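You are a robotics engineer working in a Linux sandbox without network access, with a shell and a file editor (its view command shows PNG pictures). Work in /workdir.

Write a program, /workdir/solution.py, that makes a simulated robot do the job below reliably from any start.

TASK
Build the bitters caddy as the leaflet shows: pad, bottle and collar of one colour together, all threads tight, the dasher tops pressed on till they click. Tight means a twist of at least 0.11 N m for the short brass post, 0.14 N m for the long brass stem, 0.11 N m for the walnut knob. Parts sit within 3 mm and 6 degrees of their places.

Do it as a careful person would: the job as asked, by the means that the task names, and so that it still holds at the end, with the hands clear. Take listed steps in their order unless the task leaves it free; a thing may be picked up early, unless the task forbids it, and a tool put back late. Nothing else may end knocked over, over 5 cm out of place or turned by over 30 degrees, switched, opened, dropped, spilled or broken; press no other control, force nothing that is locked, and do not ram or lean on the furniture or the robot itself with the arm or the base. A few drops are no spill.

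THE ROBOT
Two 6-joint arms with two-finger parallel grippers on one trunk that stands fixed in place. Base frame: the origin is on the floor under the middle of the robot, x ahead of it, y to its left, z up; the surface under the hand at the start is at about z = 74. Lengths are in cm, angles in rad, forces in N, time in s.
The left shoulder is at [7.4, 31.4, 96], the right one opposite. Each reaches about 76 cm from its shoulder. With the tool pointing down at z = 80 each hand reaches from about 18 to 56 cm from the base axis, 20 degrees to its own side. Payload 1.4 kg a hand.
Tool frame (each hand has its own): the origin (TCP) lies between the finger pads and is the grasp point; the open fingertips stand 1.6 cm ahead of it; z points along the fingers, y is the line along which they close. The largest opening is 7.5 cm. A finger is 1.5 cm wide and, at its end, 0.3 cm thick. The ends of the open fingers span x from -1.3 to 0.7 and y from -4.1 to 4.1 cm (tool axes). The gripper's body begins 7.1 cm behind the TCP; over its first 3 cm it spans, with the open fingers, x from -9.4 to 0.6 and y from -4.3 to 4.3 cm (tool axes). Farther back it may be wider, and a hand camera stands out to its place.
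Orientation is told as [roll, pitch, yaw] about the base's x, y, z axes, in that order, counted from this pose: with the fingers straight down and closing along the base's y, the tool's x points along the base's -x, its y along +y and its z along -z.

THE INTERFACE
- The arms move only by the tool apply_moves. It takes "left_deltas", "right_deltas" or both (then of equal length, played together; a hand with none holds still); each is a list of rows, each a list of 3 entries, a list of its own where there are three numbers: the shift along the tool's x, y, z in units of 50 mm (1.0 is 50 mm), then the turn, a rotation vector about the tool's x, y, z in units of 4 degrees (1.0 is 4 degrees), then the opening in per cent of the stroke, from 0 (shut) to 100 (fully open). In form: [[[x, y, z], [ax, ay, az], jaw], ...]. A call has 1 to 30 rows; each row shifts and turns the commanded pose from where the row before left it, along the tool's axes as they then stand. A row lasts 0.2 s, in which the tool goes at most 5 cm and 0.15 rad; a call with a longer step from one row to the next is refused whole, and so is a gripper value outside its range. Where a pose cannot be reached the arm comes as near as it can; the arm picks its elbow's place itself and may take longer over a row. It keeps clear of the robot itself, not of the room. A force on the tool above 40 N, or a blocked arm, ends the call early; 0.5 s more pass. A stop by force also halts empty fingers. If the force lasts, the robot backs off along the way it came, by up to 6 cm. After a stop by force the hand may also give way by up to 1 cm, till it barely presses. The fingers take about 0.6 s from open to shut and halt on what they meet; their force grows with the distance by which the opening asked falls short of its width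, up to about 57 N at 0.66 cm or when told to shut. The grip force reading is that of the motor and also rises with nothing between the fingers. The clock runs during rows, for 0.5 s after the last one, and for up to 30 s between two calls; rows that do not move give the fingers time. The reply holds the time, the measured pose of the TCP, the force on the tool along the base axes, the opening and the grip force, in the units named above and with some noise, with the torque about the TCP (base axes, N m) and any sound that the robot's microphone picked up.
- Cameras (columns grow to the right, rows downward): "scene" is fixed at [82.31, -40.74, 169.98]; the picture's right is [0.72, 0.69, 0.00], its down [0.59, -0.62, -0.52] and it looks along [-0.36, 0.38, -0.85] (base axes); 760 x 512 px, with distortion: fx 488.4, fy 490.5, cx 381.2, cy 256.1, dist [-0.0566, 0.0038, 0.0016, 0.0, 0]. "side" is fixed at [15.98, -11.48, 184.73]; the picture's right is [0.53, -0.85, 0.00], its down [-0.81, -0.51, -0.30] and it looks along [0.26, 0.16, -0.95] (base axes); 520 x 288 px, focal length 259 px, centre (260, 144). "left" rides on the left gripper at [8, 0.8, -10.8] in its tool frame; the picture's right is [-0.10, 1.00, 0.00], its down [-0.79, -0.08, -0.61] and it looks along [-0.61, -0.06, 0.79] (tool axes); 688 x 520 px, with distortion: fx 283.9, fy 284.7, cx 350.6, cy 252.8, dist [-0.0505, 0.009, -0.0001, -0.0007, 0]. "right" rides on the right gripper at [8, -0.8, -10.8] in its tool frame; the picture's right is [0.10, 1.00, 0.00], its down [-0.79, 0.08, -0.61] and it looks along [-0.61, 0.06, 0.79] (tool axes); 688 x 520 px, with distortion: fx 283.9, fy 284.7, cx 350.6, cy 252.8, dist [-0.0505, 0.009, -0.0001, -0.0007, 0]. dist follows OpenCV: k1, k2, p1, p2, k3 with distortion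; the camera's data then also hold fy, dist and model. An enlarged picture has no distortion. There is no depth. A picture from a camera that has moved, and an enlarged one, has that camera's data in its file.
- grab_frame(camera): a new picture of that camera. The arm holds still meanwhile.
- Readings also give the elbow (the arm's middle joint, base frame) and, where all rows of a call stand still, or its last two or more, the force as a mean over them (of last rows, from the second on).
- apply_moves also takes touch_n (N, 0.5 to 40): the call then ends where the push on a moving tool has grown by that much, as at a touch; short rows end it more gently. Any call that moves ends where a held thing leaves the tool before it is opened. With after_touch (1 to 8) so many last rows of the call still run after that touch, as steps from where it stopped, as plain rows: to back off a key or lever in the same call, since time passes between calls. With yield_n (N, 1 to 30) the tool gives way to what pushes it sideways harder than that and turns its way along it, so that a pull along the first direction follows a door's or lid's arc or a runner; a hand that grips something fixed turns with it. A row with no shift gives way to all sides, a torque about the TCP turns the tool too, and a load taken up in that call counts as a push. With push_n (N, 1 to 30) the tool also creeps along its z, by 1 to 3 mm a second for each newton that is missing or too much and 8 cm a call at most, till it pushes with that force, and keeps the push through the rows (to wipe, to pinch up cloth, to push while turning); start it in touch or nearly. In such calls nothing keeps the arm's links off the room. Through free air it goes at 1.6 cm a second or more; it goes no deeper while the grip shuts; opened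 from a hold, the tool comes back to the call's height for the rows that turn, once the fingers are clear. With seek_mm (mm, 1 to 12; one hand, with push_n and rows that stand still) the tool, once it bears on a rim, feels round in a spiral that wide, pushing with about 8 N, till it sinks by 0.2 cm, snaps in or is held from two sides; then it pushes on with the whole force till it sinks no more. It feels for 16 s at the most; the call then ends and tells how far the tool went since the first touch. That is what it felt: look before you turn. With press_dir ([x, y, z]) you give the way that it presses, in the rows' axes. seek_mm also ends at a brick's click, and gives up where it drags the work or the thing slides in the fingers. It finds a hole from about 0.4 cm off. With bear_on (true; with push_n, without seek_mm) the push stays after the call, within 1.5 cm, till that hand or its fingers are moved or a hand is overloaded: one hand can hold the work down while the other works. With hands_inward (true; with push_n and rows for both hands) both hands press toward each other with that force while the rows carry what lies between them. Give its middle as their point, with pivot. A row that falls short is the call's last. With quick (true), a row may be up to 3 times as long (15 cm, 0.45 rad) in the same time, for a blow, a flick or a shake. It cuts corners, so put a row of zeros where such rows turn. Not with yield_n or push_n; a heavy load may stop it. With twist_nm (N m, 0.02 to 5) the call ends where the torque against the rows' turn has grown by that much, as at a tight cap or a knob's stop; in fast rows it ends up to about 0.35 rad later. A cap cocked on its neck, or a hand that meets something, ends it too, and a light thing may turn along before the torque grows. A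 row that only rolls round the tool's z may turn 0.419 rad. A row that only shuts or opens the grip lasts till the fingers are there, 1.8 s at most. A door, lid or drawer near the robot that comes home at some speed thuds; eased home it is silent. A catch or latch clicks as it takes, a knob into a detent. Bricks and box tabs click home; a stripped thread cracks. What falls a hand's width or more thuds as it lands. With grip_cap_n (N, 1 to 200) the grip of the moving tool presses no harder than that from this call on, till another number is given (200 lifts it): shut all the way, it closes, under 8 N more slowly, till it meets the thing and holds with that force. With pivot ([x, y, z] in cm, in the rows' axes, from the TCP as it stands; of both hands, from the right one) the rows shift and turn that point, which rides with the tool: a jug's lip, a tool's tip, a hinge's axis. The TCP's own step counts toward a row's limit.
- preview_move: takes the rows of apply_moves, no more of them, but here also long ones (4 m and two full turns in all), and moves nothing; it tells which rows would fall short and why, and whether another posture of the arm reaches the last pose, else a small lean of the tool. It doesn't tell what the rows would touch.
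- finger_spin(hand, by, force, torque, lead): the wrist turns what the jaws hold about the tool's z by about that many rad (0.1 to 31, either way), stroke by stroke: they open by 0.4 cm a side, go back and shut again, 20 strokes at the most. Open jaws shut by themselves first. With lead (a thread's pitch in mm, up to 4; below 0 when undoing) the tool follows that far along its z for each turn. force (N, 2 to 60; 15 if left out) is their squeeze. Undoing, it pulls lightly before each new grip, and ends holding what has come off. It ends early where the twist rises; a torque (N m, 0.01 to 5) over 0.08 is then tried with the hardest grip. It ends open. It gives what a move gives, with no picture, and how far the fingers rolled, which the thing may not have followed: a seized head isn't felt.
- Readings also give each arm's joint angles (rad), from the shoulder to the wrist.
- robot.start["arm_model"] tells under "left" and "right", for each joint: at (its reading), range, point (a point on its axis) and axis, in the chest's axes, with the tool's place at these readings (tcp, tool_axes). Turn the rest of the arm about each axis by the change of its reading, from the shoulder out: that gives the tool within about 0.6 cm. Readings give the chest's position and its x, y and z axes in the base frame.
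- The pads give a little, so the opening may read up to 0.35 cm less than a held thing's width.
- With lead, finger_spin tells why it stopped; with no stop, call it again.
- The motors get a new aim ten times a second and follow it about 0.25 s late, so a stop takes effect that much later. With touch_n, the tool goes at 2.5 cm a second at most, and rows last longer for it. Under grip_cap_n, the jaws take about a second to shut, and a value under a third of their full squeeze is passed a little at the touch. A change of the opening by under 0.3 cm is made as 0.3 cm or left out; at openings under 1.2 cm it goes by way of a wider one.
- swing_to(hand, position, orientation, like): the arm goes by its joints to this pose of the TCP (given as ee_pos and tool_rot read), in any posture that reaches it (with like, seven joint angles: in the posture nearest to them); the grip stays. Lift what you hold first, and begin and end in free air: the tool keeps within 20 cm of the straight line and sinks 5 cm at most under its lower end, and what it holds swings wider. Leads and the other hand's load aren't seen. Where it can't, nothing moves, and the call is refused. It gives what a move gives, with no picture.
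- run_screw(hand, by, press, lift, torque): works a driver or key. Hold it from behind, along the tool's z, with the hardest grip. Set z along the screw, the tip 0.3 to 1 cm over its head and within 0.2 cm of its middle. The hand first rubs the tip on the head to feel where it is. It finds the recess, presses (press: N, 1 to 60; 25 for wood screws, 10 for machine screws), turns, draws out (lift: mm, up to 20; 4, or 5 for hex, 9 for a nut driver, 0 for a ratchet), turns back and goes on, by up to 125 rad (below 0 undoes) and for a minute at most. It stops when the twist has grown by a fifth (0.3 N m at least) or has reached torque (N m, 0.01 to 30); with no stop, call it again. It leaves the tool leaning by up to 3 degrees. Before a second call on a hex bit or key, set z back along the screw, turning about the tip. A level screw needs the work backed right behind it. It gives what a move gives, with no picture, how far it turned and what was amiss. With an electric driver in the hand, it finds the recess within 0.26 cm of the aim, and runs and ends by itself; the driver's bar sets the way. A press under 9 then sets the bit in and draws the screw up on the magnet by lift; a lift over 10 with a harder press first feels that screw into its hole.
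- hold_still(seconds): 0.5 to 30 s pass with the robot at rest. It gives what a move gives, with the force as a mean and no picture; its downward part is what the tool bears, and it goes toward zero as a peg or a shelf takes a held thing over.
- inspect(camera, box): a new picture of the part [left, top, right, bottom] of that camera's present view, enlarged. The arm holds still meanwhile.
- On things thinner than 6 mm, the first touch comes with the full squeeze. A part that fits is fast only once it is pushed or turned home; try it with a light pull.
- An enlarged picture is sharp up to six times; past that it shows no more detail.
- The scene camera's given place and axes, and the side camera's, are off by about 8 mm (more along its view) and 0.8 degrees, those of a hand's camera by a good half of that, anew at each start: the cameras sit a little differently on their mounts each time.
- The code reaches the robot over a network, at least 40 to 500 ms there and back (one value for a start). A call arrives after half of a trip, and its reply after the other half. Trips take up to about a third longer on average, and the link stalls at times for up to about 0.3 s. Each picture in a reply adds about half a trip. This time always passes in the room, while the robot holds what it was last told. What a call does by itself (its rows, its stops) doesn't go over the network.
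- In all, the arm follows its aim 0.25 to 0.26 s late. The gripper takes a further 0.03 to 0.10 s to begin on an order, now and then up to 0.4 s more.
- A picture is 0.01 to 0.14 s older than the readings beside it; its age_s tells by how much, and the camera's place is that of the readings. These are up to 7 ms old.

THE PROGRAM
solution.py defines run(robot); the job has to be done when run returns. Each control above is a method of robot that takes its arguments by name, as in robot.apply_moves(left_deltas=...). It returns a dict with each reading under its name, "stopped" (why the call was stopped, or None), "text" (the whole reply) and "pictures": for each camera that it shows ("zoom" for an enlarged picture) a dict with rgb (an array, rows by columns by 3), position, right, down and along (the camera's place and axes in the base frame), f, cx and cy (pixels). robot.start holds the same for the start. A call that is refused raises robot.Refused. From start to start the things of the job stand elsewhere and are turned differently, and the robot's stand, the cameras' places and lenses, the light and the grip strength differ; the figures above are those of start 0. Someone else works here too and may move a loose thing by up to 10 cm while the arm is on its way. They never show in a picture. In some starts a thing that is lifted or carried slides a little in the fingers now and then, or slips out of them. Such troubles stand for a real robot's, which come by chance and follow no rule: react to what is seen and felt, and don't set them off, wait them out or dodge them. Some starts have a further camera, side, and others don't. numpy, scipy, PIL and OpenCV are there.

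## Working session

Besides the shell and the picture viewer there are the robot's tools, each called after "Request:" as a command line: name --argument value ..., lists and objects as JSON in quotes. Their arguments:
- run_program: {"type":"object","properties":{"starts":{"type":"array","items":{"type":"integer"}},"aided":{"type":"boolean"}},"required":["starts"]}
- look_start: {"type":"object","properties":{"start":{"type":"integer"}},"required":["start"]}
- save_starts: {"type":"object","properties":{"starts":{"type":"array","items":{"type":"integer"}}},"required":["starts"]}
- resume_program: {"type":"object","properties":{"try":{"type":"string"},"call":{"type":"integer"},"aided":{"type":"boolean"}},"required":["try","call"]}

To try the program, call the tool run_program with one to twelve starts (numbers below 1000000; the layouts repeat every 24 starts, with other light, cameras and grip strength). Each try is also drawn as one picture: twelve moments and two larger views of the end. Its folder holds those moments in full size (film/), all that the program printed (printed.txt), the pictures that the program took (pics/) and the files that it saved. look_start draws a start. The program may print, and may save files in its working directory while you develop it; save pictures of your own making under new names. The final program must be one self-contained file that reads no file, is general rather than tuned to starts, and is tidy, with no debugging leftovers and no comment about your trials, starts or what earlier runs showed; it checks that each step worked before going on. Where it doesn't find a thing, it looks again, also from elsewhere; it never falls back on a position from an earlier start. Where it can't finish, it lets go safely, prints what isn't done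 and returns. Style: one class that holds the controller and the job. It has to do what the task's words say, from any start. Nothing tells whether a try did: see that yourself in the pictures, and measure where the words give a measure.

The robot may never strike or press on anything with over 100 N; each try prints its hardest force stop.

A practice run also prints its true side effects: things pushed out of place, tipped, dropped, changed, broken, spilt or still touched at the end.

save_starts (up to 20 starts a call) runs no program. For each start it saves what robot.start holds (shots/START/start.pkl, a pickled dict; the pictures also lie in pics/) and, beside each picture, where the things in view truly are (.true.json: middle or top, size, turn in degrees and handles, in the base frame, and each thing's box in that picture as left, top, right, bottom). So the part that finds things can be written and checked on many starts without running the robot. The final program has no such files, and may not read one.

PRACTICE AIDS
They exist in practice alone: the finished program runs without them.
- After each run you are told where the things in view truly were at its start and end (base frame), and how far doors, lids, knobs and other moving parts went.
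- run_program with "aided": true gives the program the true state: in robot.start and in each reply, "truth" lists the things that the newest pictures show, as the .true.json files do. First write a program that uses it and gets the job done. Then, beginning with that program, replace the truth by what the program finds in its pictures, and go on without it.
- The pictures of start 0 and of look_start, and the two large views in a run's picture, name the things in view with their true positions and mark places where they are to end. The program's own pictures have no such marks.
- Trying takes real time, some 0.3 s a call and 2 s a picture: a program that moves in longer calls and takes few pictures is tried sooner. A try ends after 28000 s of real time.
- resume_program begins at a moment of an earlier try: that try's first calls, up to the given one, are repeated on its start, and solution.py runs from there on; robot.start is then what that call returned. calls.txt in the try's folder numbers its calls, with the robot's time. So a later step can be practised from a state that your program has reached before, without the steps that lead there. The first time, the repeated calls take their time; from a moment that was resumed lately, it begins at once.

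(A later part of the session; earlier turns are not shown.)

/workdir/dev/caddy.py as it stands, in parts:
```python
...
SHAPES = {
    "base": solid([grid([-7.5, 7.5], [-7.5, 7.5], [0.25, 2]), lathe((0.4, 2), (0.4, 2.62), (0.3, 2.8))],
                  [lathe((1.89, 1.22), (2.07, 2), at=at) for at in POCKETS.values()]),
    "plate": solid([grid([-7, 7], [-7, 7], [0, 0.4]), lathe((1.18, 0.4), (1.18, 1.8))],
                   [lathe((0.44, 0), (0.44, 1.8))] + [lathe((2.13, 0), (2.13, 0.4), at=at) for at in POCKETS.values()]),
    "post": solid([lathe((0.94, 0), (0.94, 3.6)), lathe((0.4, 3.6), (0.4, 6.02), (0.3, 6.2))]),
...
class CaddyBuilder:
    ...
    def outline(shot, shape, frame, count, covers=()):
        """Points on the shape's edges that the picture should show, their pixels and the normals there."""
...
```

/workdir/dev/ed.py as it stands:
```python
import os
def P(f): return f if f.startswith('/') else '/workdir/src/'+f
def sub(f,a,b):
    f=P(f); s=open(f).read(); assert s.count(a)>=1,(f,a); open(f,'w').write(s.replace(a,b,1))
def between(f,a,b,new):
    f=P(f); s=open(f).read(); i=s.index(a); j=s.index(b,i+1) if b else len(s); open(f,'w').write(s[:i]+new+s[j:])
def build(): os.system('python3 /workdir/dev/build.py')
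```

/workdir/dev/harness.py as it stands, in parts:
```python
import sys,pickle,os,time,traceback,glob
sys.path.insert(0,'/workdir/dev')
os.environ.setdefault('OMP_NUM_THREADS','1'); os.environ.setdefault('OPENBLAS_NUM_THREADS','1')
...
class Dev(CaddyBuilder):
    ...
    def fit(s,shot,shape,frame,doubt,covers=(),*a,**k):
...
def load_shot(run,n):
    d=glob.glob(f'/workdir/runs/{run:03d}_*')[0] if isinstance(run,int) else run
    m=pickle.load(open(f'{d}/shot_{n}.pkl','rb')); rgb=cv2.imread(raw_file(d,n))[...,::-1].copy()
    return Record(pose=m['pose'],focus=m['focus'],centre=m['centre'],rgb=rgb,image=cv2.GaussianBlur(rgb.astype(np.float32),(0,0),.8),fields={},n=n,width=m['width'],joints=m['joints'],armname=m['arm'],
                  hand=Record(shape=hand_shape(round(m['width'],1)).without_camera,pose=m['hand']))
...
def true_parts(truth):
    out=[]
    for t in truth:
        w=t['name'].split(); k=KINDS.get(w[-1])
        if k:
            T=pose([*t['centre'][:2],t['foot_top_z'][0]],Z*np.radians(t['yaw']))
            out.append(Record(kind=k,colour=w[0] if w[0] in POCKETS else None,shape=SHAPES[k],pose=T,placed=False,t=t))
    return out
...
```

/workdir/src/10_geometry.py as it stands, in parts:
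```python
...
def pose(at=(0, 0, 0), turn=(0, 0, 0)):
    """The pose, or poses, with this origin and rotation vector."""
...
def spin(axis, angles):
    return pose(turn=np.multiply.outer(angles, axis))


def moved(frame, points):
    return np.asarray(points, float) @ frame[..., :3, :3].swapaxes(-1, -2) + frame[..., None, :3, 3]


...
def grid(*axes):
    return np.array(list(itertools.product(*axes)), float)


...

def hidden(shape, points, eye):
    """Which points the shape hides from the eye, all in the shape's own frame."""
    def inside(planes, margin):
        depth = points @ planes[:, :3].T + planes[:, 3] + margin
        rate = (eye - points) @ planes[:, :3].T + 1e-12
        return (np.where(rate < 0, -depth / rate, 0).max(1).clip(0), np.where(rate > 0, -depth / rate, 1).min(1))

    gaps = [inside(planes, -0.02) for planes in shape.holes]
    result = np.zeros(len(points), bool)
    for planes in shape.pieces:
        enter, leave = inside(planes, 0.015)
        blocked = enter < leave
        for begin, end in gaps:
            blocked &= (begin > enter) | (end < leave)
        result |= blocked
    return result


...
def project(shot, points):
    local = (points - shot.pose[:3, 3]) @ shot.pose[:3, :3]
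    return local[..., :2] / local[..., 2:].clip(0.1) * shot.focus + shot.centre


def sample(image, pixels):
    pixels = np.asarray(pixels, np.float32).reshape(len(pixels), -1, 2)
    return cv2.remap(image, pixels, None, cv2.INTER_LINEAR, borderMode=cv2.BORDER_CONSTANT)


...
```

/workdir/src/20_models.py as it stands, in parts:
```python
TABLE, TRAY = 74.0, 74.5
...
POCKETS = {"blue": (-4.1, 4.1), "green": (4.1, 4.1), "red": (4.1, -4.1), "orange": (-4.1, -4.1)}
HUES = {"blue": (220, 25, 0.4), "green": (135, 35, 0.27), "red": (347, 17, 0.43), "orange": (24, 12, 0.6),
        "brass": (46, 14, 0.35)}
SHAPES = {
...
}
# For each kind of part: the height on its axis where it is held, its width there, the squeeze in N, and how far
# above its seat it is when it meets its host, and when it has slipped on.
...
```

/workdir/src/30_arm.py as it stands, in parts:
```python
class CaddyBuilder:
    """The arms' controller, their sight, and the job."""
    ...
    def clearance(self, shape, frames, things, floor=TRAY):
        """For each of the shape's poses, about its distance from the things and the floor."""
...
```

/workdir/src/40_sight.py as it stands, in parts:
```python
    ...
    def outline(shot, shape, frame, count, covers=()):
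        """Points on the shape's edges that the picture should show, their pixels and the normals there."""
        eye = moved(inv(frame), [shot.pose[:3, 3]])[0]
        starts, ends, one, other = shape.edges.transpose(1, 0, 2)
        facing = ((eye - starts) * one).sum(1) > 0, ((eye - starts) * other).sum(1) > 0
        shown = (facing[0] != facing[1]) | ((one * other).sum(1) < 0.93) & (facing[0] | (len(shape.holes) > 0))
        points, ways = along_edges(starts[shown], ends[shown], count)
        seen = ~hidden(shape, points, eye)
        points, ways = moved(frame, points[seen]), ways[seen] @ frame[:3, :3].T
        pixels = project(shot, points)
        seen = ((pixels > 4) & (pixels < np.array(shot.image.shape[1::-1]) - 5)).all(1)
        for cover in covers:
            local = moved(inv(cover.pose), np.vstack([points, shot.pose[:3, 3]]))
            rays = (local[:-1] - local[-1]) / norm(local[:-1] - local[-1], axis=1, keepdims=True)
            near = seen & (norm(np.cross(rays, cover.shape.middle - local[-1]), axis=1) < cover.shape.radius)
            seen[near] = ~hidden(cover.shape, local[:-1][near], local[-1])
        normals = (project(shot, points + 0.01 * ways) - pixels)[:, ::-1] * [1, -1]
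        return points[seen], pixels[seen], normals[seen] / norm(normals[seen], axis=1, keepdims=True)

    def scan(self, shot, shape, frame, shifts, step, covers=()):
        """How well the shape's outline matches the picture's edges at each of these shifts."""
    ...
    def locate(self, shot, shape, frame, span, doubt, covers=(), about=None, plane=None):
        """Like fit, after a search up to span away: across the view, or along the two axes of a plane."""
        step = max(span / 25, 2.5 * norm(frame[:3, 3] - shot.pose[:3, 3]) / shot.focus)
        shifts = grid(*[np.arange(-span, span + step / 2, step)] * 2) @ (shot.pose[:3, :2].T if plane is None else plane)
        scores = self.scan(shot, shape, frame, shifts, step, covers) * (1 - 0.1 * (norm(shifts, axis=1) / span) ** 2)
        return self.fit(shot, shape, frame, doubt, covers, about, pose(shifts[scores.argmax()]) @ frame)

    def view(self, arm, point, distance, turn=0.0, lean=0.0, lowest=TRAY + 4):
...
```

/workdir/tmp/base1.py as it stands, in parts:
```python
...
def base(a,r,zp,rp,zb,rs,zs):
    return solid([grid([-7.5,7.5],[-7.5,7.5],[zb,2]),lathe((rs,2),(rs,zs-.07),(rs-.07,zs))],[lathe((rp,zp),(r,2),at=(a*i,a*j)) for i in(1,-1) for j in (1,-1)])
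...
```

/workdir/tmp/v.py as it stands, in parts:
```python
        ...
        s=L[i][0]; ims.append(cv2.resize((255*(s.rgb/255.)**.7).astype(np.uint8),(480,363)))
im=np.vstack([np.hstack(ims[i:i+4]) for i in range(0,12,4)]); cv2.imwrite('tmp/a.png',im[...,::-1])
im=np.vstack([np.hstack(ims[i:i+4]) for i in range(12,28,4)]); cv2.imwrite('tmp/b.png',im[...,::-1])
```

View /workdir/tmp/scenes0.png

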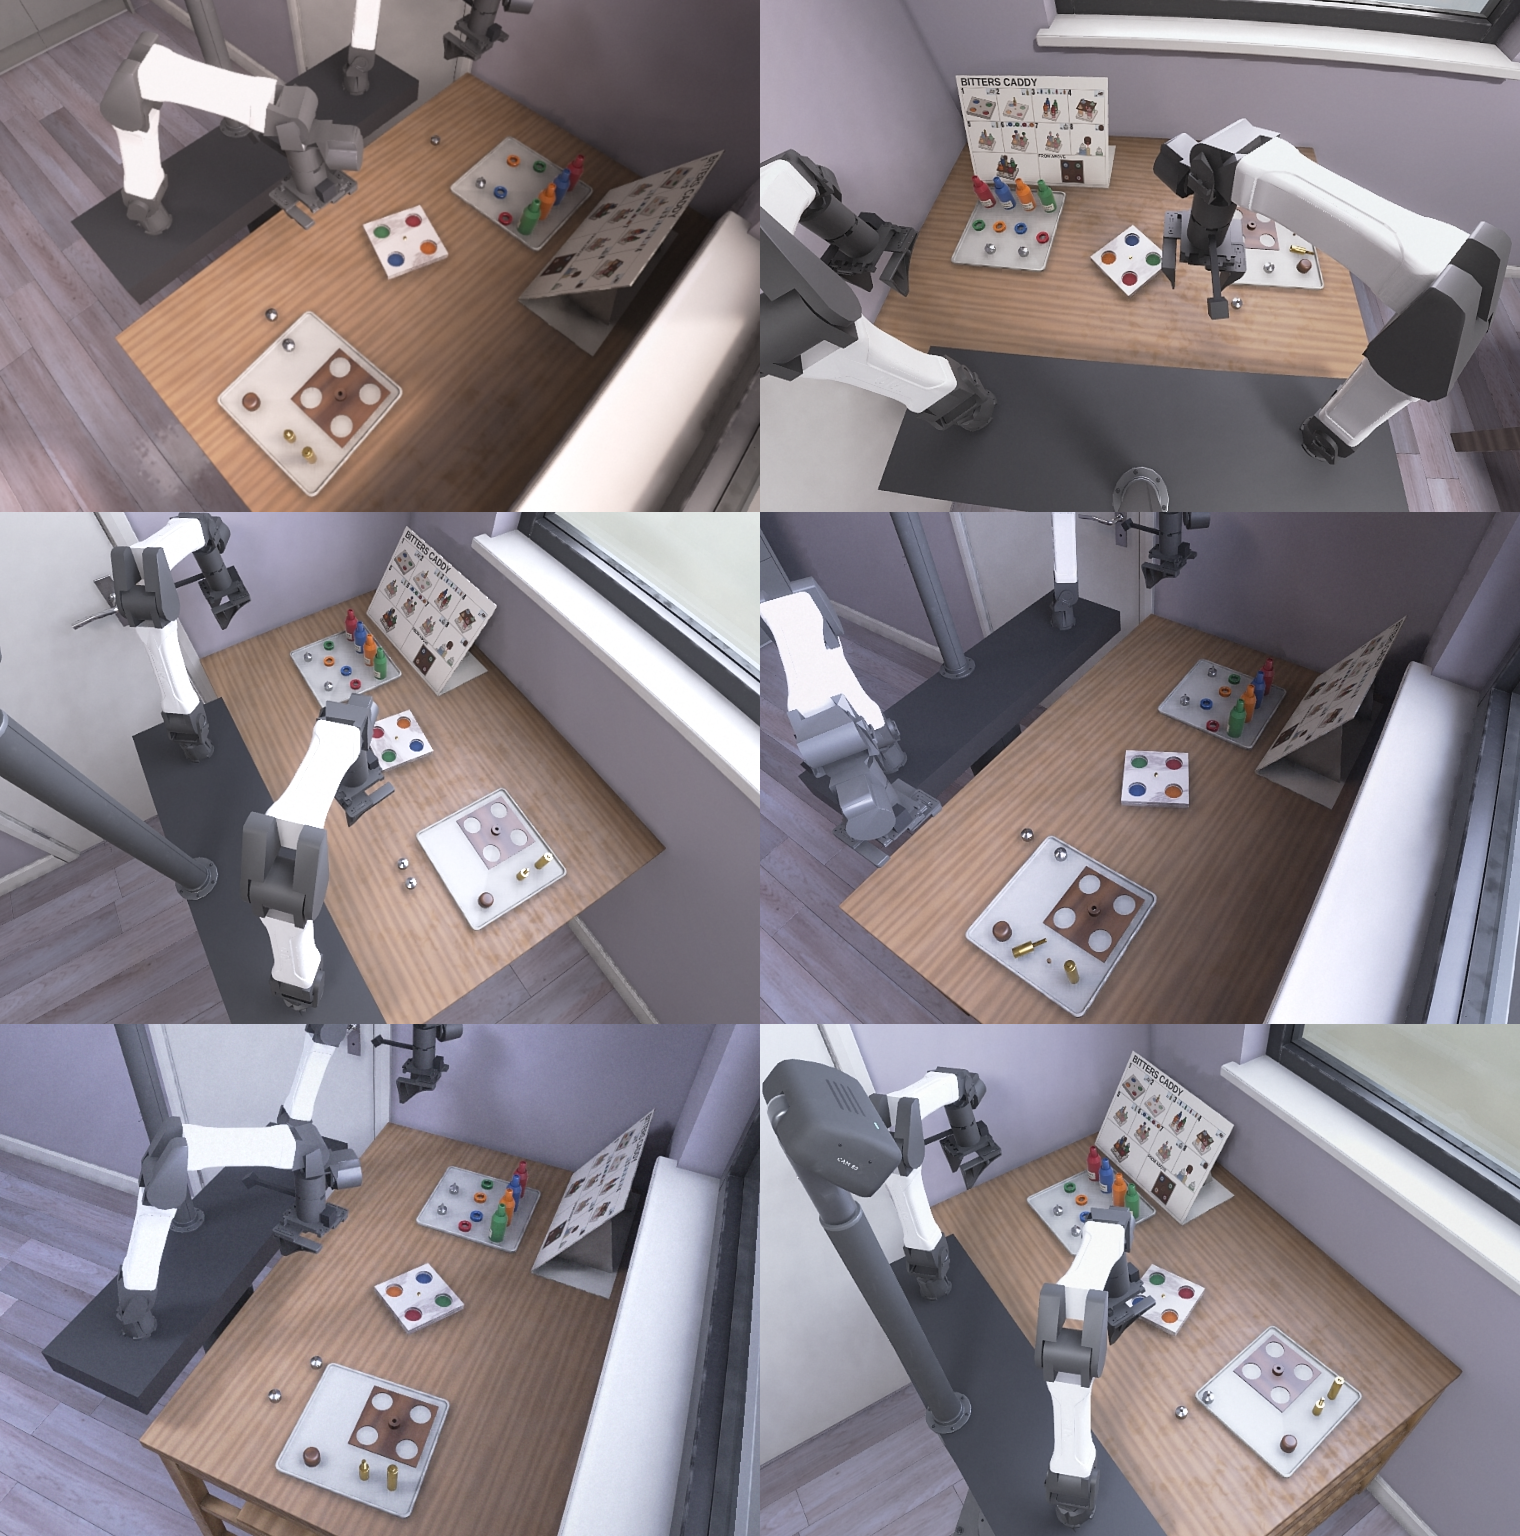

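```bash
cd /workdir; cat > tmp/t.py <<'E'
import json,glob,numpy as np,cv2
def cam(s):
    f=[f for f in glob.glob(f'/workdir/shots/{s}/**/*scene.json',recursive=True)][0]; return json.load(open(f))
print(cam(4))
def ray(s,u,v):
    c=cam(s); K=np.array([[c['f'],0,c['cx']],[0,c.get('fy',c['f']),c['cy']],[0,0,1]]); p=cv2.undistortPoints(np.array([[[u,v]]],float),K,np.array(c.get('dist',[0]*5),float))[0,0]
    d=np.array(c['right'])*p[0]+np.array(c['down'])*p[1]+c['along']; return np.array(c['position']),d/np.linalg.norm(d)
def tri(*obs):
    A=np.zeros((3,3));b=np.zeros(3)
    for o in obs:
        p,d=ray(*o); M=np.eye(3)-np.outer(d,d); A+=M; b+=M@p
    return np.linalg.solve(A,b).round(1)
print('front right top',tri((0,141,303),(4,112,1391-1024),(2,199,1010-512)))
print('front right top',tri((0,141,303),(4,112,1391-1024)))
print('front left top',tri((0,418,81),(1,956-760,346),(2,220,697-512),(3,1120-760,612-512)))
print('front left top',tri((1,956-760,346),(2,220,697-512)))
for z in (74,78,82,86):
    p,d=ray(4,112,1391-1024); print(z,p+d*(z-p[2])/d[2]); p,d=ray(4,114,1408-1024); print(z,p+d*(z-p[2])/d[2])
E
python3 tmp/t.py
```

```text
{'position': [83.29, -81.24, 186.04], 'right': [0.9083, 0.4183, 0.0], 'down': [0.3098, -0.6726, -0.672], 'along': [-0.2811, 0.6104, -0.7406], 'f': 632.6, 'cx': 381.2, 'cy': 256.1, 'fy': 635.3, 'dist': [-0.0566, 0.0038, 0.0016, 0.0, 0], 'model': 'radial', 'age_s': 0.104}
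front right top [-11.8 -31.5  54.7]
front right top [ 10.7 -43.3  78.9]
front left top [18.2 40.3 87. ]
front left top [17.6 37.3 90.3]
74 [  2.74967486 -40.57601257  74.        ]
74 [  5.85080632 -43.58810433  74.        ]
78 [  5.62508811 -42.02777935  78.        ]
78 [  8.61550441 -44.9323348   78.        ]
82 [  8.50050136 -43.47954613  82.        ]
82 [ 11.38020251 -46.27656528  82.        ]
86 [ 11.37591461 -44.9313129   86.        ]
86 [ 14.14490061 -47.62079576  86.        ]
```

```bash
cd /workdir; cat > tmp/t.py <<'E'
import sys; sys.path.insert(0,'/workdir/dev')
from harness import *
R=pickle.load(open('tmp/det0.pkl','rb'))+pickle.load(open('tmp/det1.pkl','rb'))
L=[r for r in R if r['kind']=='dasher' and r['vis']>.7 and r['good']]
best={}
for r in L:
    k=(r['st'],r['n'],round(r['c'][0]/4),round(r['c'][1]/4))
    if k not in best or r['share']>best[k]['share']: best[k]=r
L=sorted(best.values(),key=lambda r:r['share'])[:24]; ims=[]
B=CaddyBuilder.__new__(CaddyBuilder)
for r in L:
    sh=load_shot(f'/workdir/runs/023_start{r["st"]}',r['n']); P,uv,_=B.outline(sh,SHAPES['dasher'],r['pose'],120); c=uv.mean(0)
    M=np.array([[2.5,0,110-2.5*c[0]],[0,2.5,110-2.5*c[1]]]); im=cv2.warpAffine(sh.rgb,M,(220,220),flags=cv2.INTER_CUBIC)
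    for u in uv: cv2.circle(im,tuple((M@[*u,1]).round().astype(int).tolist()),0,(255,0,255),1)
    cv2.putText(im,f'{r["st"]}:{r["n"]} {r["share"]:.2f} s{r["sc"]:.2f}',(3,14),0,.5,(255,255,0),1); ims.append(im)
cv2.imwrite('tmp/a.png',np.vstack([np.hstack(ims[i:i+8]) for i in range(0,24,8)])[...,::-1])
E
python3 tmp/t.py
```

```text
(no output)
```

View /workdir/tmp/a.png

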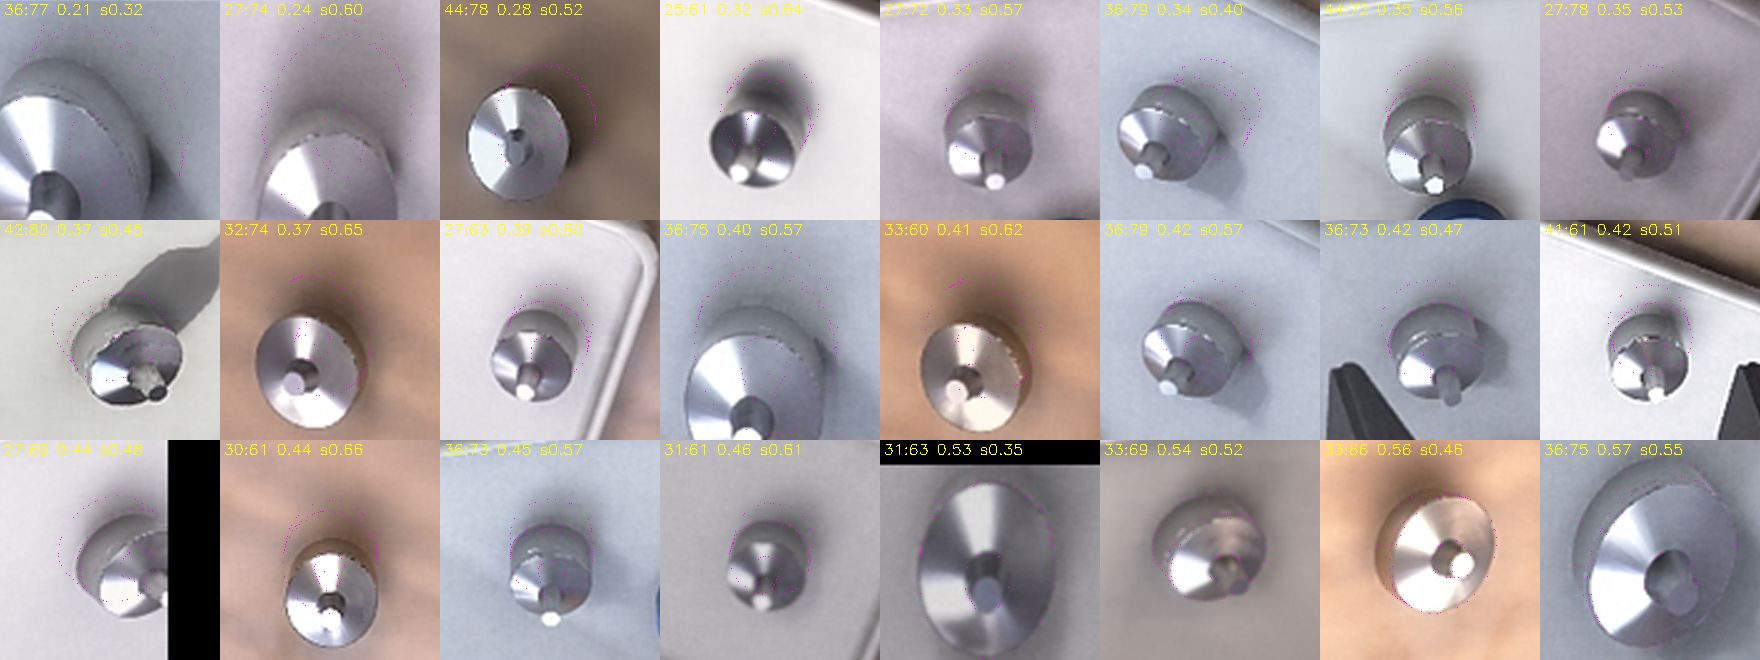

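```bash
cd /workdir; cat > tmp/e.py <<'E'
import sys; sys.path.insert(0,'/workdir/dev')
from ed import *
sub('10_geometry.py','''def sample(image, pixels):''','''def in_view(shot, points, covers):
    """Which points lie within the picture with nothing before them."""
    pixels = project(shot, points)
    seen = ((pixels > 4) & (pixels < np.array(shot.image.shape[1::-1]) - 5)).all(1)
    for cover in covers:
        local = moved(inv(cover.pose), np.vstack([points, shot.pose[:3, 3]]))
        rays = (local[:-1] - local[-1]) / norm(local[:-1] - local[-1], axis=1, keepdims=True)
        near = seen & (norm(np.cross(rays, cover.shape.middle - local[-1]), axis=1) < cover.shape.radius)
        if near.any():
            seen[near] = ~hidden(cover.shape, local[:-1][near], local[-1])
    return seen


def peaks(scores, places, apart):
    """The indices of the highest scores whose places lie apart, best first."""
    left = np.ones(len(scores), bool)
    while left.any():
        best = np.where(left, scores, -np.inf).argmax()
        left &= norm(places - places[best], axis=1) > apart
        yield best


def sample(image, pixels):''')
between('40_sight.py','''        pixels = project(shot, points)
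        seen = ((pixels > 4)''','''        normals = (project(shot, points + 0.01''','''        pixels, seen = project(shot, points), in_view(shot, points, covers)
''')
sub('40_sight.py','''        return self.fit(shot, shape, frame, doubt, covers, about, pose(shifts[scores.argmax()]) @ frame)
''','''        return max((self.fit(shot, shape, frame, doubt, covers, about, pose(shifts[best]) @ frame)
                    for best in itertools.islice(peaks(scores, shifts, 2.5 * step), 3)), key=lambda found: found[1])
''')
between('20_models.py','# For each kind of part','PAD =','''# For each kind of part: the height on its axis where it is held, its width there, the squeeze in N, how far above
# its seat it is when it meets its host and when it has slipped on, and the share of its edges that pictures show.
KINDS = {kind: Record(**dict(zip(("hold", "width", "squeeze", "meets", "rests", "clear"), values)))
         for kind, values in {"plate": (1.25, 2.36, 60, 2.6, 0, 0.85), "bottle": (9.6, 1.8, 50, 0.78, 0, 0.55),
                              "stem": (5.6, 1.9, 45, 0.8, 0.37, 0.8), "collar": (0.8, 3.28, 25, 2.6, 0, 0.75),
                              "knob": (1.2, 3.2, 30, 0.8, 0.37, 0.95), "post": (2.3, 1.87, 35, 0.8, 0.37, 0.75),
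                              "dasher": (0.95, 2.5, 200, 1.18, 0.5, 0.7)}.items()}
PITCH = 0.125
''')
sub('20_models.py','"brass": (46, 14, 0.35)}','"brass": (45, 15, 0.35)}')
open('/workdir/src/55_finding.py','w').write('''
    # ---- Finding the parts ----

    def likely_places(self, shot, kind, colour, lying):
        """The poses at which such a part might rest in the picture, likeliest first."""
        shape, tint = SHAPES[kind], "brass" if kind in ("post", "stem") else colour
        rests = spin(Z, np.arange(15 if kind == "plate" else 1) * np.pi / 30)
        if lying:
            rests = spin(Z, np.arange(32) * np.pi / 16) @ on_its_side(shape)
        tinted = self.tinted(shot, tint) if tint else np.ones(shot.image.shape[:2])
        tinted = cv2.blur(tinted.astype(np.float32), (41, 41))
        shifts, rows = grid(*[np.arange(-14, 14) / 4] * 2, [0]), [np.zeros((0, 5))]
        for tile in grid(np.arange(21, 70, 7), np.arange(-63, 71, 7), [TRAY - 0.25]):
            kept = shifts[sample(tinted, project(shot, tile + shifts + moved(rests[0], [shape.middle])))[:, 0] > 0.05]
            if len(kept):
                scores = np.array([self.scan(shot, shape, pose(tile) @ rest, kept, 0.25, [shot.hand]) for rest in rests])
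                rows.append(np.c_[scores.max(0), scores.argmax(0), tile + kept])
        rows = np.vstack(rows)
        for best in itertools.islice(peaks(rows[:, 0], rows[:, 2:], 2), 25):
            yield pose(rows[best, 2:]) @ rests[int(rows[best, 1])]

    def colour_of(self, shot, shape, frame):
        """The pads' colour, if any, that fills the shape's silhouette."""
        inside = np.zeros(shot.image.shape[:2], np.uint8)
        cv2.fillConvexPoly(inside, cv2.convexHull(project(shot, moved(frame, shape.cloud)).astype(np.int32)), 1)
        shares = {colour: self.tinted(shot, colour)[inside > 0].sum() for colour in POCKETS}
        return max(shares, key=shares.get) if max(shares.values()) > 0.1 * inside.sum() else None

    def spot(self, shot, kind, colour, lying):
        """Parts of this kind in the picture, other than those known, with how sure each is (1 is plain to see)."""
        shape, covers = SHAPES[kind], [shot.hand, *self.parts]

        def shown(frame):
            free = self.clearance(shape, frame[None], self.parts, 0)[0] > -0.1
            return free * in_view(shot, moved(frame, shape.cloud), covers).mean()

        places = (frame for frame in self.likely_places(shot, kind, colour, lying) if shown(frame) > 0.6)
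        for frame in itertools.islice(places, 6 if kind == "dasher" else 3):
            doubt = [1, 1, 0.3, 0.008, 0.008, 0.1 if lying or kind == "plate" else 0.001]
            frame, share = self.locate(shot, shape, frame, 1.3, doubt, covers, pose(moved(frame, [shape.middle])[0]),
                                       np.eye(3)[:2])
            if colour is None or self.colour_of(shot, shape, frame) == colour:
                yield Record(kind=kind, colour=colour, shape=shape, pose=frame, placed=False,
                             sure=share / KINDS[kind].clear * min(1, shown(frame) / 0.9))

    def recognise(self, shots, kind, colour, least):
        """Adds to the known parts those of a kind that are still missing and that the pictures show."""
        found = []
        for lying in (False, True):
            found += [part for shot in shots for part in self.spot(shot, kind, colour, lying)]
            if kind in ("plate", "collar") or sum(part.sure > 0.9 for part in found) >= self.missing(kind, colour):
                break
        for part in sorted(found, key=lambda part: -part.sure):
            if part.sure > least and self.missing(kind, colour) and self.clearance(part.shape, part.pose[None], self.parts, 0) > -0.1:
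                self.parts.append(part)

    def missing(self, kind, colour):
        return (4 if kind == "dasher" else 1) - sum((part.kind, part.colour) == (kind, colour) for part in self.parts)
''')
sub('10_geometry.py','''def hidden(shape''','''def on_its_side(shape):
    """The pose of a round shape that lies with its middle over the origin and its top along x."""
    return pose(shape.cloud[:, 0].max() * Z, Y * np.pi / 2) @ pose(-shape.middle)


def hidden(shape''')
build()
E
python3 tmp/e.py
sed -i 's/^KINDS={/NAMES={/; s/k=KINDS.get(w\[-1\])/k=NAMES.get(w[-1])/' dev/harness.py
cat > tmp/det.py <<'E'
import sys; sys.path.insert(0,'/workdir/dev')
from harness import *
for st in map(int,sys.argv[1:]):
    run=f'/workdir/runs/023_start{st}'; B=CaddyBuilder.__new__(CaddyBuilder); B.__dict__.update(pickle.load(open(sorted(glob.glob(run+'/state_*.pkl'))[-1],'rb'))); B.base.shape=SHAPES['base']
    tr=pickle.load(open(run+'/truths.pkl','rb')); T={}
    for L in [pickle.load(open(run+'/truth0.pkl','rb')),*tr.values()]:
        for t in L: T[(t['name'],round(t['centre'][0]),round(t['centre'][1]))]=t
    TP=true_parts(T.values()); t0=time.time(); shots=[load_shot(run,n) for n in tr]; ts=[]
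    for kind in KINDS:
        for colour in (POCKETS if kind in('bottle','collar') else [None]): B.recognise(shots,kind,colour,.6)
        ts.append(round(time.time()-t0))
    out=[]
    for p in B.parts[1:]:
        c=moved(p.pose,[p.shape.middle])[0]; d=[norm(q.t['centre'][:2]-c[:2]) for q in TP if (q.kind,q.colour)==(p.kind,p.colour)]
        out.append(f'{p.kind[:2]}{(p.colour or "")[:1]}{"L"*int(p.pose[2,2]<.7)} {p.sure:.2f}/{min(d):.1f}'+(f'@{c[:2].round()}' if min(d)>2.5 else ''))
    print(st,ts,len(out),' '.join(out),flush=True)
E
(python3 tmp/det.py 24 25 27 30 31 32 > tmp/o1.txt 2>&1 &  python3 tmp/det.py 33 36 41 42 44 47 > tmp/o2.txt 2>&1; wait); cat tmp/o1.txt tmp/o2.txt
```

```text
24 [18, 21, 22, 25, 28, 29, 33] 16 pl 1.02/0.3 bob 1.00/1.7 bog 0.99/1.4 bor 0.92/1.7 boo 1.09/1.6 st 1.07/0.3 cob 1.13/1.3 cog 0.91/1.8 cor 1.04/1.3 coo 0.91/1.7 kn 1.03/0.4 po 1.12/0.4 da 1.09/1.6 da 1.04/8.3@[ 43. -27.] da 0.99/0.3 da 0.93/1.5
25 [19, 26, 26, 30, 34, 37, 83] 16 pl 1.09/0.7 bob 0.89/0.4 bog 1.03/0.4 bor 0.89/0.4 boo 1.08/0.4 st 1.12/1.0 cob 1.14/0.6 cog 0.88/0.6 cor 1.17/0.2 coo 1.05/0.5 kn 1.02/0.7 poL 1.08/0.7 da 1.01/13.6@[ 35. -21.] da 0.99/0.7 daL 0.80/7.6@[49. 29.] da 0.78/0.3
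27 [19, 22, 22, 25, 29, 31, 35] 16 pl 1.02/0.7 bob 1.07/1.0 bog 0.99/1.7 bor 1.10/1.4 boo 1.05/0.4 st 1.16/0.8 cob 1.07/0.7 cog 1.01/0.8 cor 1.17/0.9 coo 1.10/0.8 kn 1.04/0.4 poL 1.03/0.5 da 1.11/0.5 da 1.01/9.0@[ 37. -24.] da 0.94/0.8 da 0.90/0.8
30 [17, 20, 21, 24, 27, 30, 75] 16 pl 1.06/0.5 bob 0.96/0.5 bog 1.10/0.5 bor 1.07/0.7 boo 1.13/0.5 st 1.17/0.6 cob 1.12/0.4 cog 0.96/0.6 cor 1.18/0.3 coo 1.14/0.4 kn 1.05/0.7 poL 1.19/0.5 daL 1.01/15.6@[45. 29.] da 0.95/6.9@[ 35. -28.] da 0.93/0.5 daL 0.92/17.1@[53. 29.]
31 [18, 21, 22, 25, 28, 31, 69] 16 pl 0.99/0.2 bob 1.12/1.7 bog 1.11/1.4 bor 1.03/1.7 boo 1.19/1.6 st 1.14/0.1 cob 1.14/1.5 cog 1.07/1.8 cor 1.18/1.1 coo 1.12/1.2 kn 1.03/0.1 poL 0.99/0.1 da 1.00/1.7 da 0.97/1.8 daL 0.94/7.0@[49. 29.] daL 0.93/18.4@[63. 30.]
32 [14, 16, 17, 20, 23, 26, 29] 16 pl 1.00/0.7 bob 1.15/1.7 bog 1.19/1.4 bor 1.32/1.5 boo 1.14/1.2 st 1.16/0.4 cob 1.13/1.4 cog 0.98/1.6 cor 1.05/1.3 coo 1.07/1.5 kn 1.05/0.9 poL 1.10/0.5 da 1.23/1.8 da 1.13/11.5@[ 45. -26.] da 1.07/1.5 da 1.04/0.8
33 [18, 21, 22, 25, 28, 30, 35] 16 pl 1.06/0.4 bob 1.03/1.9 bog 1.02/1.8 bor 0.96/2.2 boo 1.07/1.9 st 1.15/0.3 cob 1.14/2.0 cog 0.89/2.3 cor 1.14/1.8 coo 1.05/2.2 kn 1.05/0.8 poL 1.07/0.8 da 0.97/0.3 da 0.94/1.5 da 0.93/1.5 da 0.91/4.9@[ 35. -26.]
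36 [18, 21, 22, 25, 28, 30, 78] 16 pl 1.08/1.8 bob 0.94/1.9 bog 0.94/1.7 bor 1.09/1.6 boo 1.31/1.5 st 1.12/2.0 cob 1.14/1.6 cog 1.07/1.4 cor 1.19/1.7 coo 1.16/1.5 kn 1.05/1.5 poL 1.18/1.6 da 0.94/1.4 da 0.92/1.2 da 0.91/1.7 da 0.86/6.6@[ 36. -44.]
41 [20, 26, 26, 29, 33, 35, 39] 16 pl 1.03/0.5 bob 0.84/1.3 bog 1.10/0.9 bor 0.75/1.4 boo 0.94/1.1 st 1.20/0.7 cob 0.99/0.6 cog 1.03/1.1 cor 1.14/0.8 coo 1.01/1.0 kn 1.05/0.3 poL 1.02/0.4 da 1.08/7.8@[ 46. -18.] da 1.05/0.4 da 0.99/0.8 da 0.81/1.0
42 [17, 20, 20, 23, 26, 29, 33] 16 pl 1.05/1.3 bob 1.23/0.8 bog 1.16/0.7 bor 1.20/1.0 boo 1.22/0.8 st 1.16/1.2 cob 1.07/0.9 cog 0.94/0.7 cor 1.07/0.9 coo 1.07/1.0 kn 1.04/1.6 poL 0.83/1.3 da 1.02/0.8 da 0.95/7.9@[ 37. -28.] da 0.92/1.3 da 0.87/0.8
44 [17, 20, 20, 23, 26, 29, 32] 16 pl 1.05/0.9 bob 1.13/0.2 bog 1.20/0.1 bor 1.20/0.3 boo 1.12/0.3 st 1.15/1.1 cob 1.13/0.3 cog 1.04/0.3 cor 1.20/0.1 coo 1.21/0.3 kn 1.05/1.3 poL 0.83/2.7@[ 49. -28.] da 1.15/12.5@[ 44. -35.] da 1.09/0.7 da 1.07/0.7 da 0.90/1.3
47 [16, 18, 19, 22, 24, 26, 30] 16 pl 0.99/1.0 bob 0.99/0.4 bog 1.07/0.4 bor 0.92/0.7 boo 1.12/0.6 st 1.19/1.1 cob 1.15/0.7 cog 0.96/1.0 cor 1.03/0.7 coo 1.07/0.7 kn 1.05/1.4 poL 1.23/1.3 da 1.10/8.1@[ 42. -30.] da 0.99/1.0 da 0.93/1.0 da 0.89/1.3
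```

```bash
cd /workdir; cat > tmp/t.py <<'E'
import sys; sys.path.insert(0,'/workdir/dev')
from harness import *
ims=[]
for st in (44,42,41,33):
    run=f'/workdir/runs/023_start{st}'; B=CaddyBuilder.__new__(CaddyBuilder); B.__dict__.update(pickle.load(open(sorted(glob.glob(run+'/state_*.pkl'))[-1],'rb'))); B.base.shape=SHAPES['base']
    tr=pickle.load(open(run+'/truths.pkl','rb')); shots=[load_shot(run,n) for n in list(tr)[:4]]
    for k in ('stem','knob'): B.recognise(shots,k,None,.6)
    L=sorted([(p.sure,p,sh) for sh in shots for ly in (0,1) for p in B.spot(sh,'post',None,ly)],key=lambda x:-x[0])[:5]
    for s,p,sh in L:
        P,uv,_=B.outline(sh,p.shape,p.pose,200); c=uv.mean(0)
        M=np.array([[1.5,0,150-1.5*c[0]],[0,1.5,150-1.5*c[1]]]); im=cv2.warpAffine(sh.rgb,M,(300,300),flags=cv2.INTER_CUBIC)
        for u in uv: cv2.circle(im,tuple((M@[*u,1]).round().astype(int).tolist()),1,(255,0,255),-1)
        cv2.putText(im,f'{st}:{sh.n} {s:.2f} {moved(p.pose,[p.shape.middle])[0].round(1)}',(3,14),0,.5,(255,0,0),1); ims.append(im)
    ims+=[np.zeros((300,300,3),np.uint8)]*(5-len(L))
cv2.imwrite('tmp/a.png',np.vstack([np.hstack(ims[i:i+5]) for i in range(0,20,5)])[...,::-1])
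E
python3 tmp/t.py
```

```text
(no output)
```

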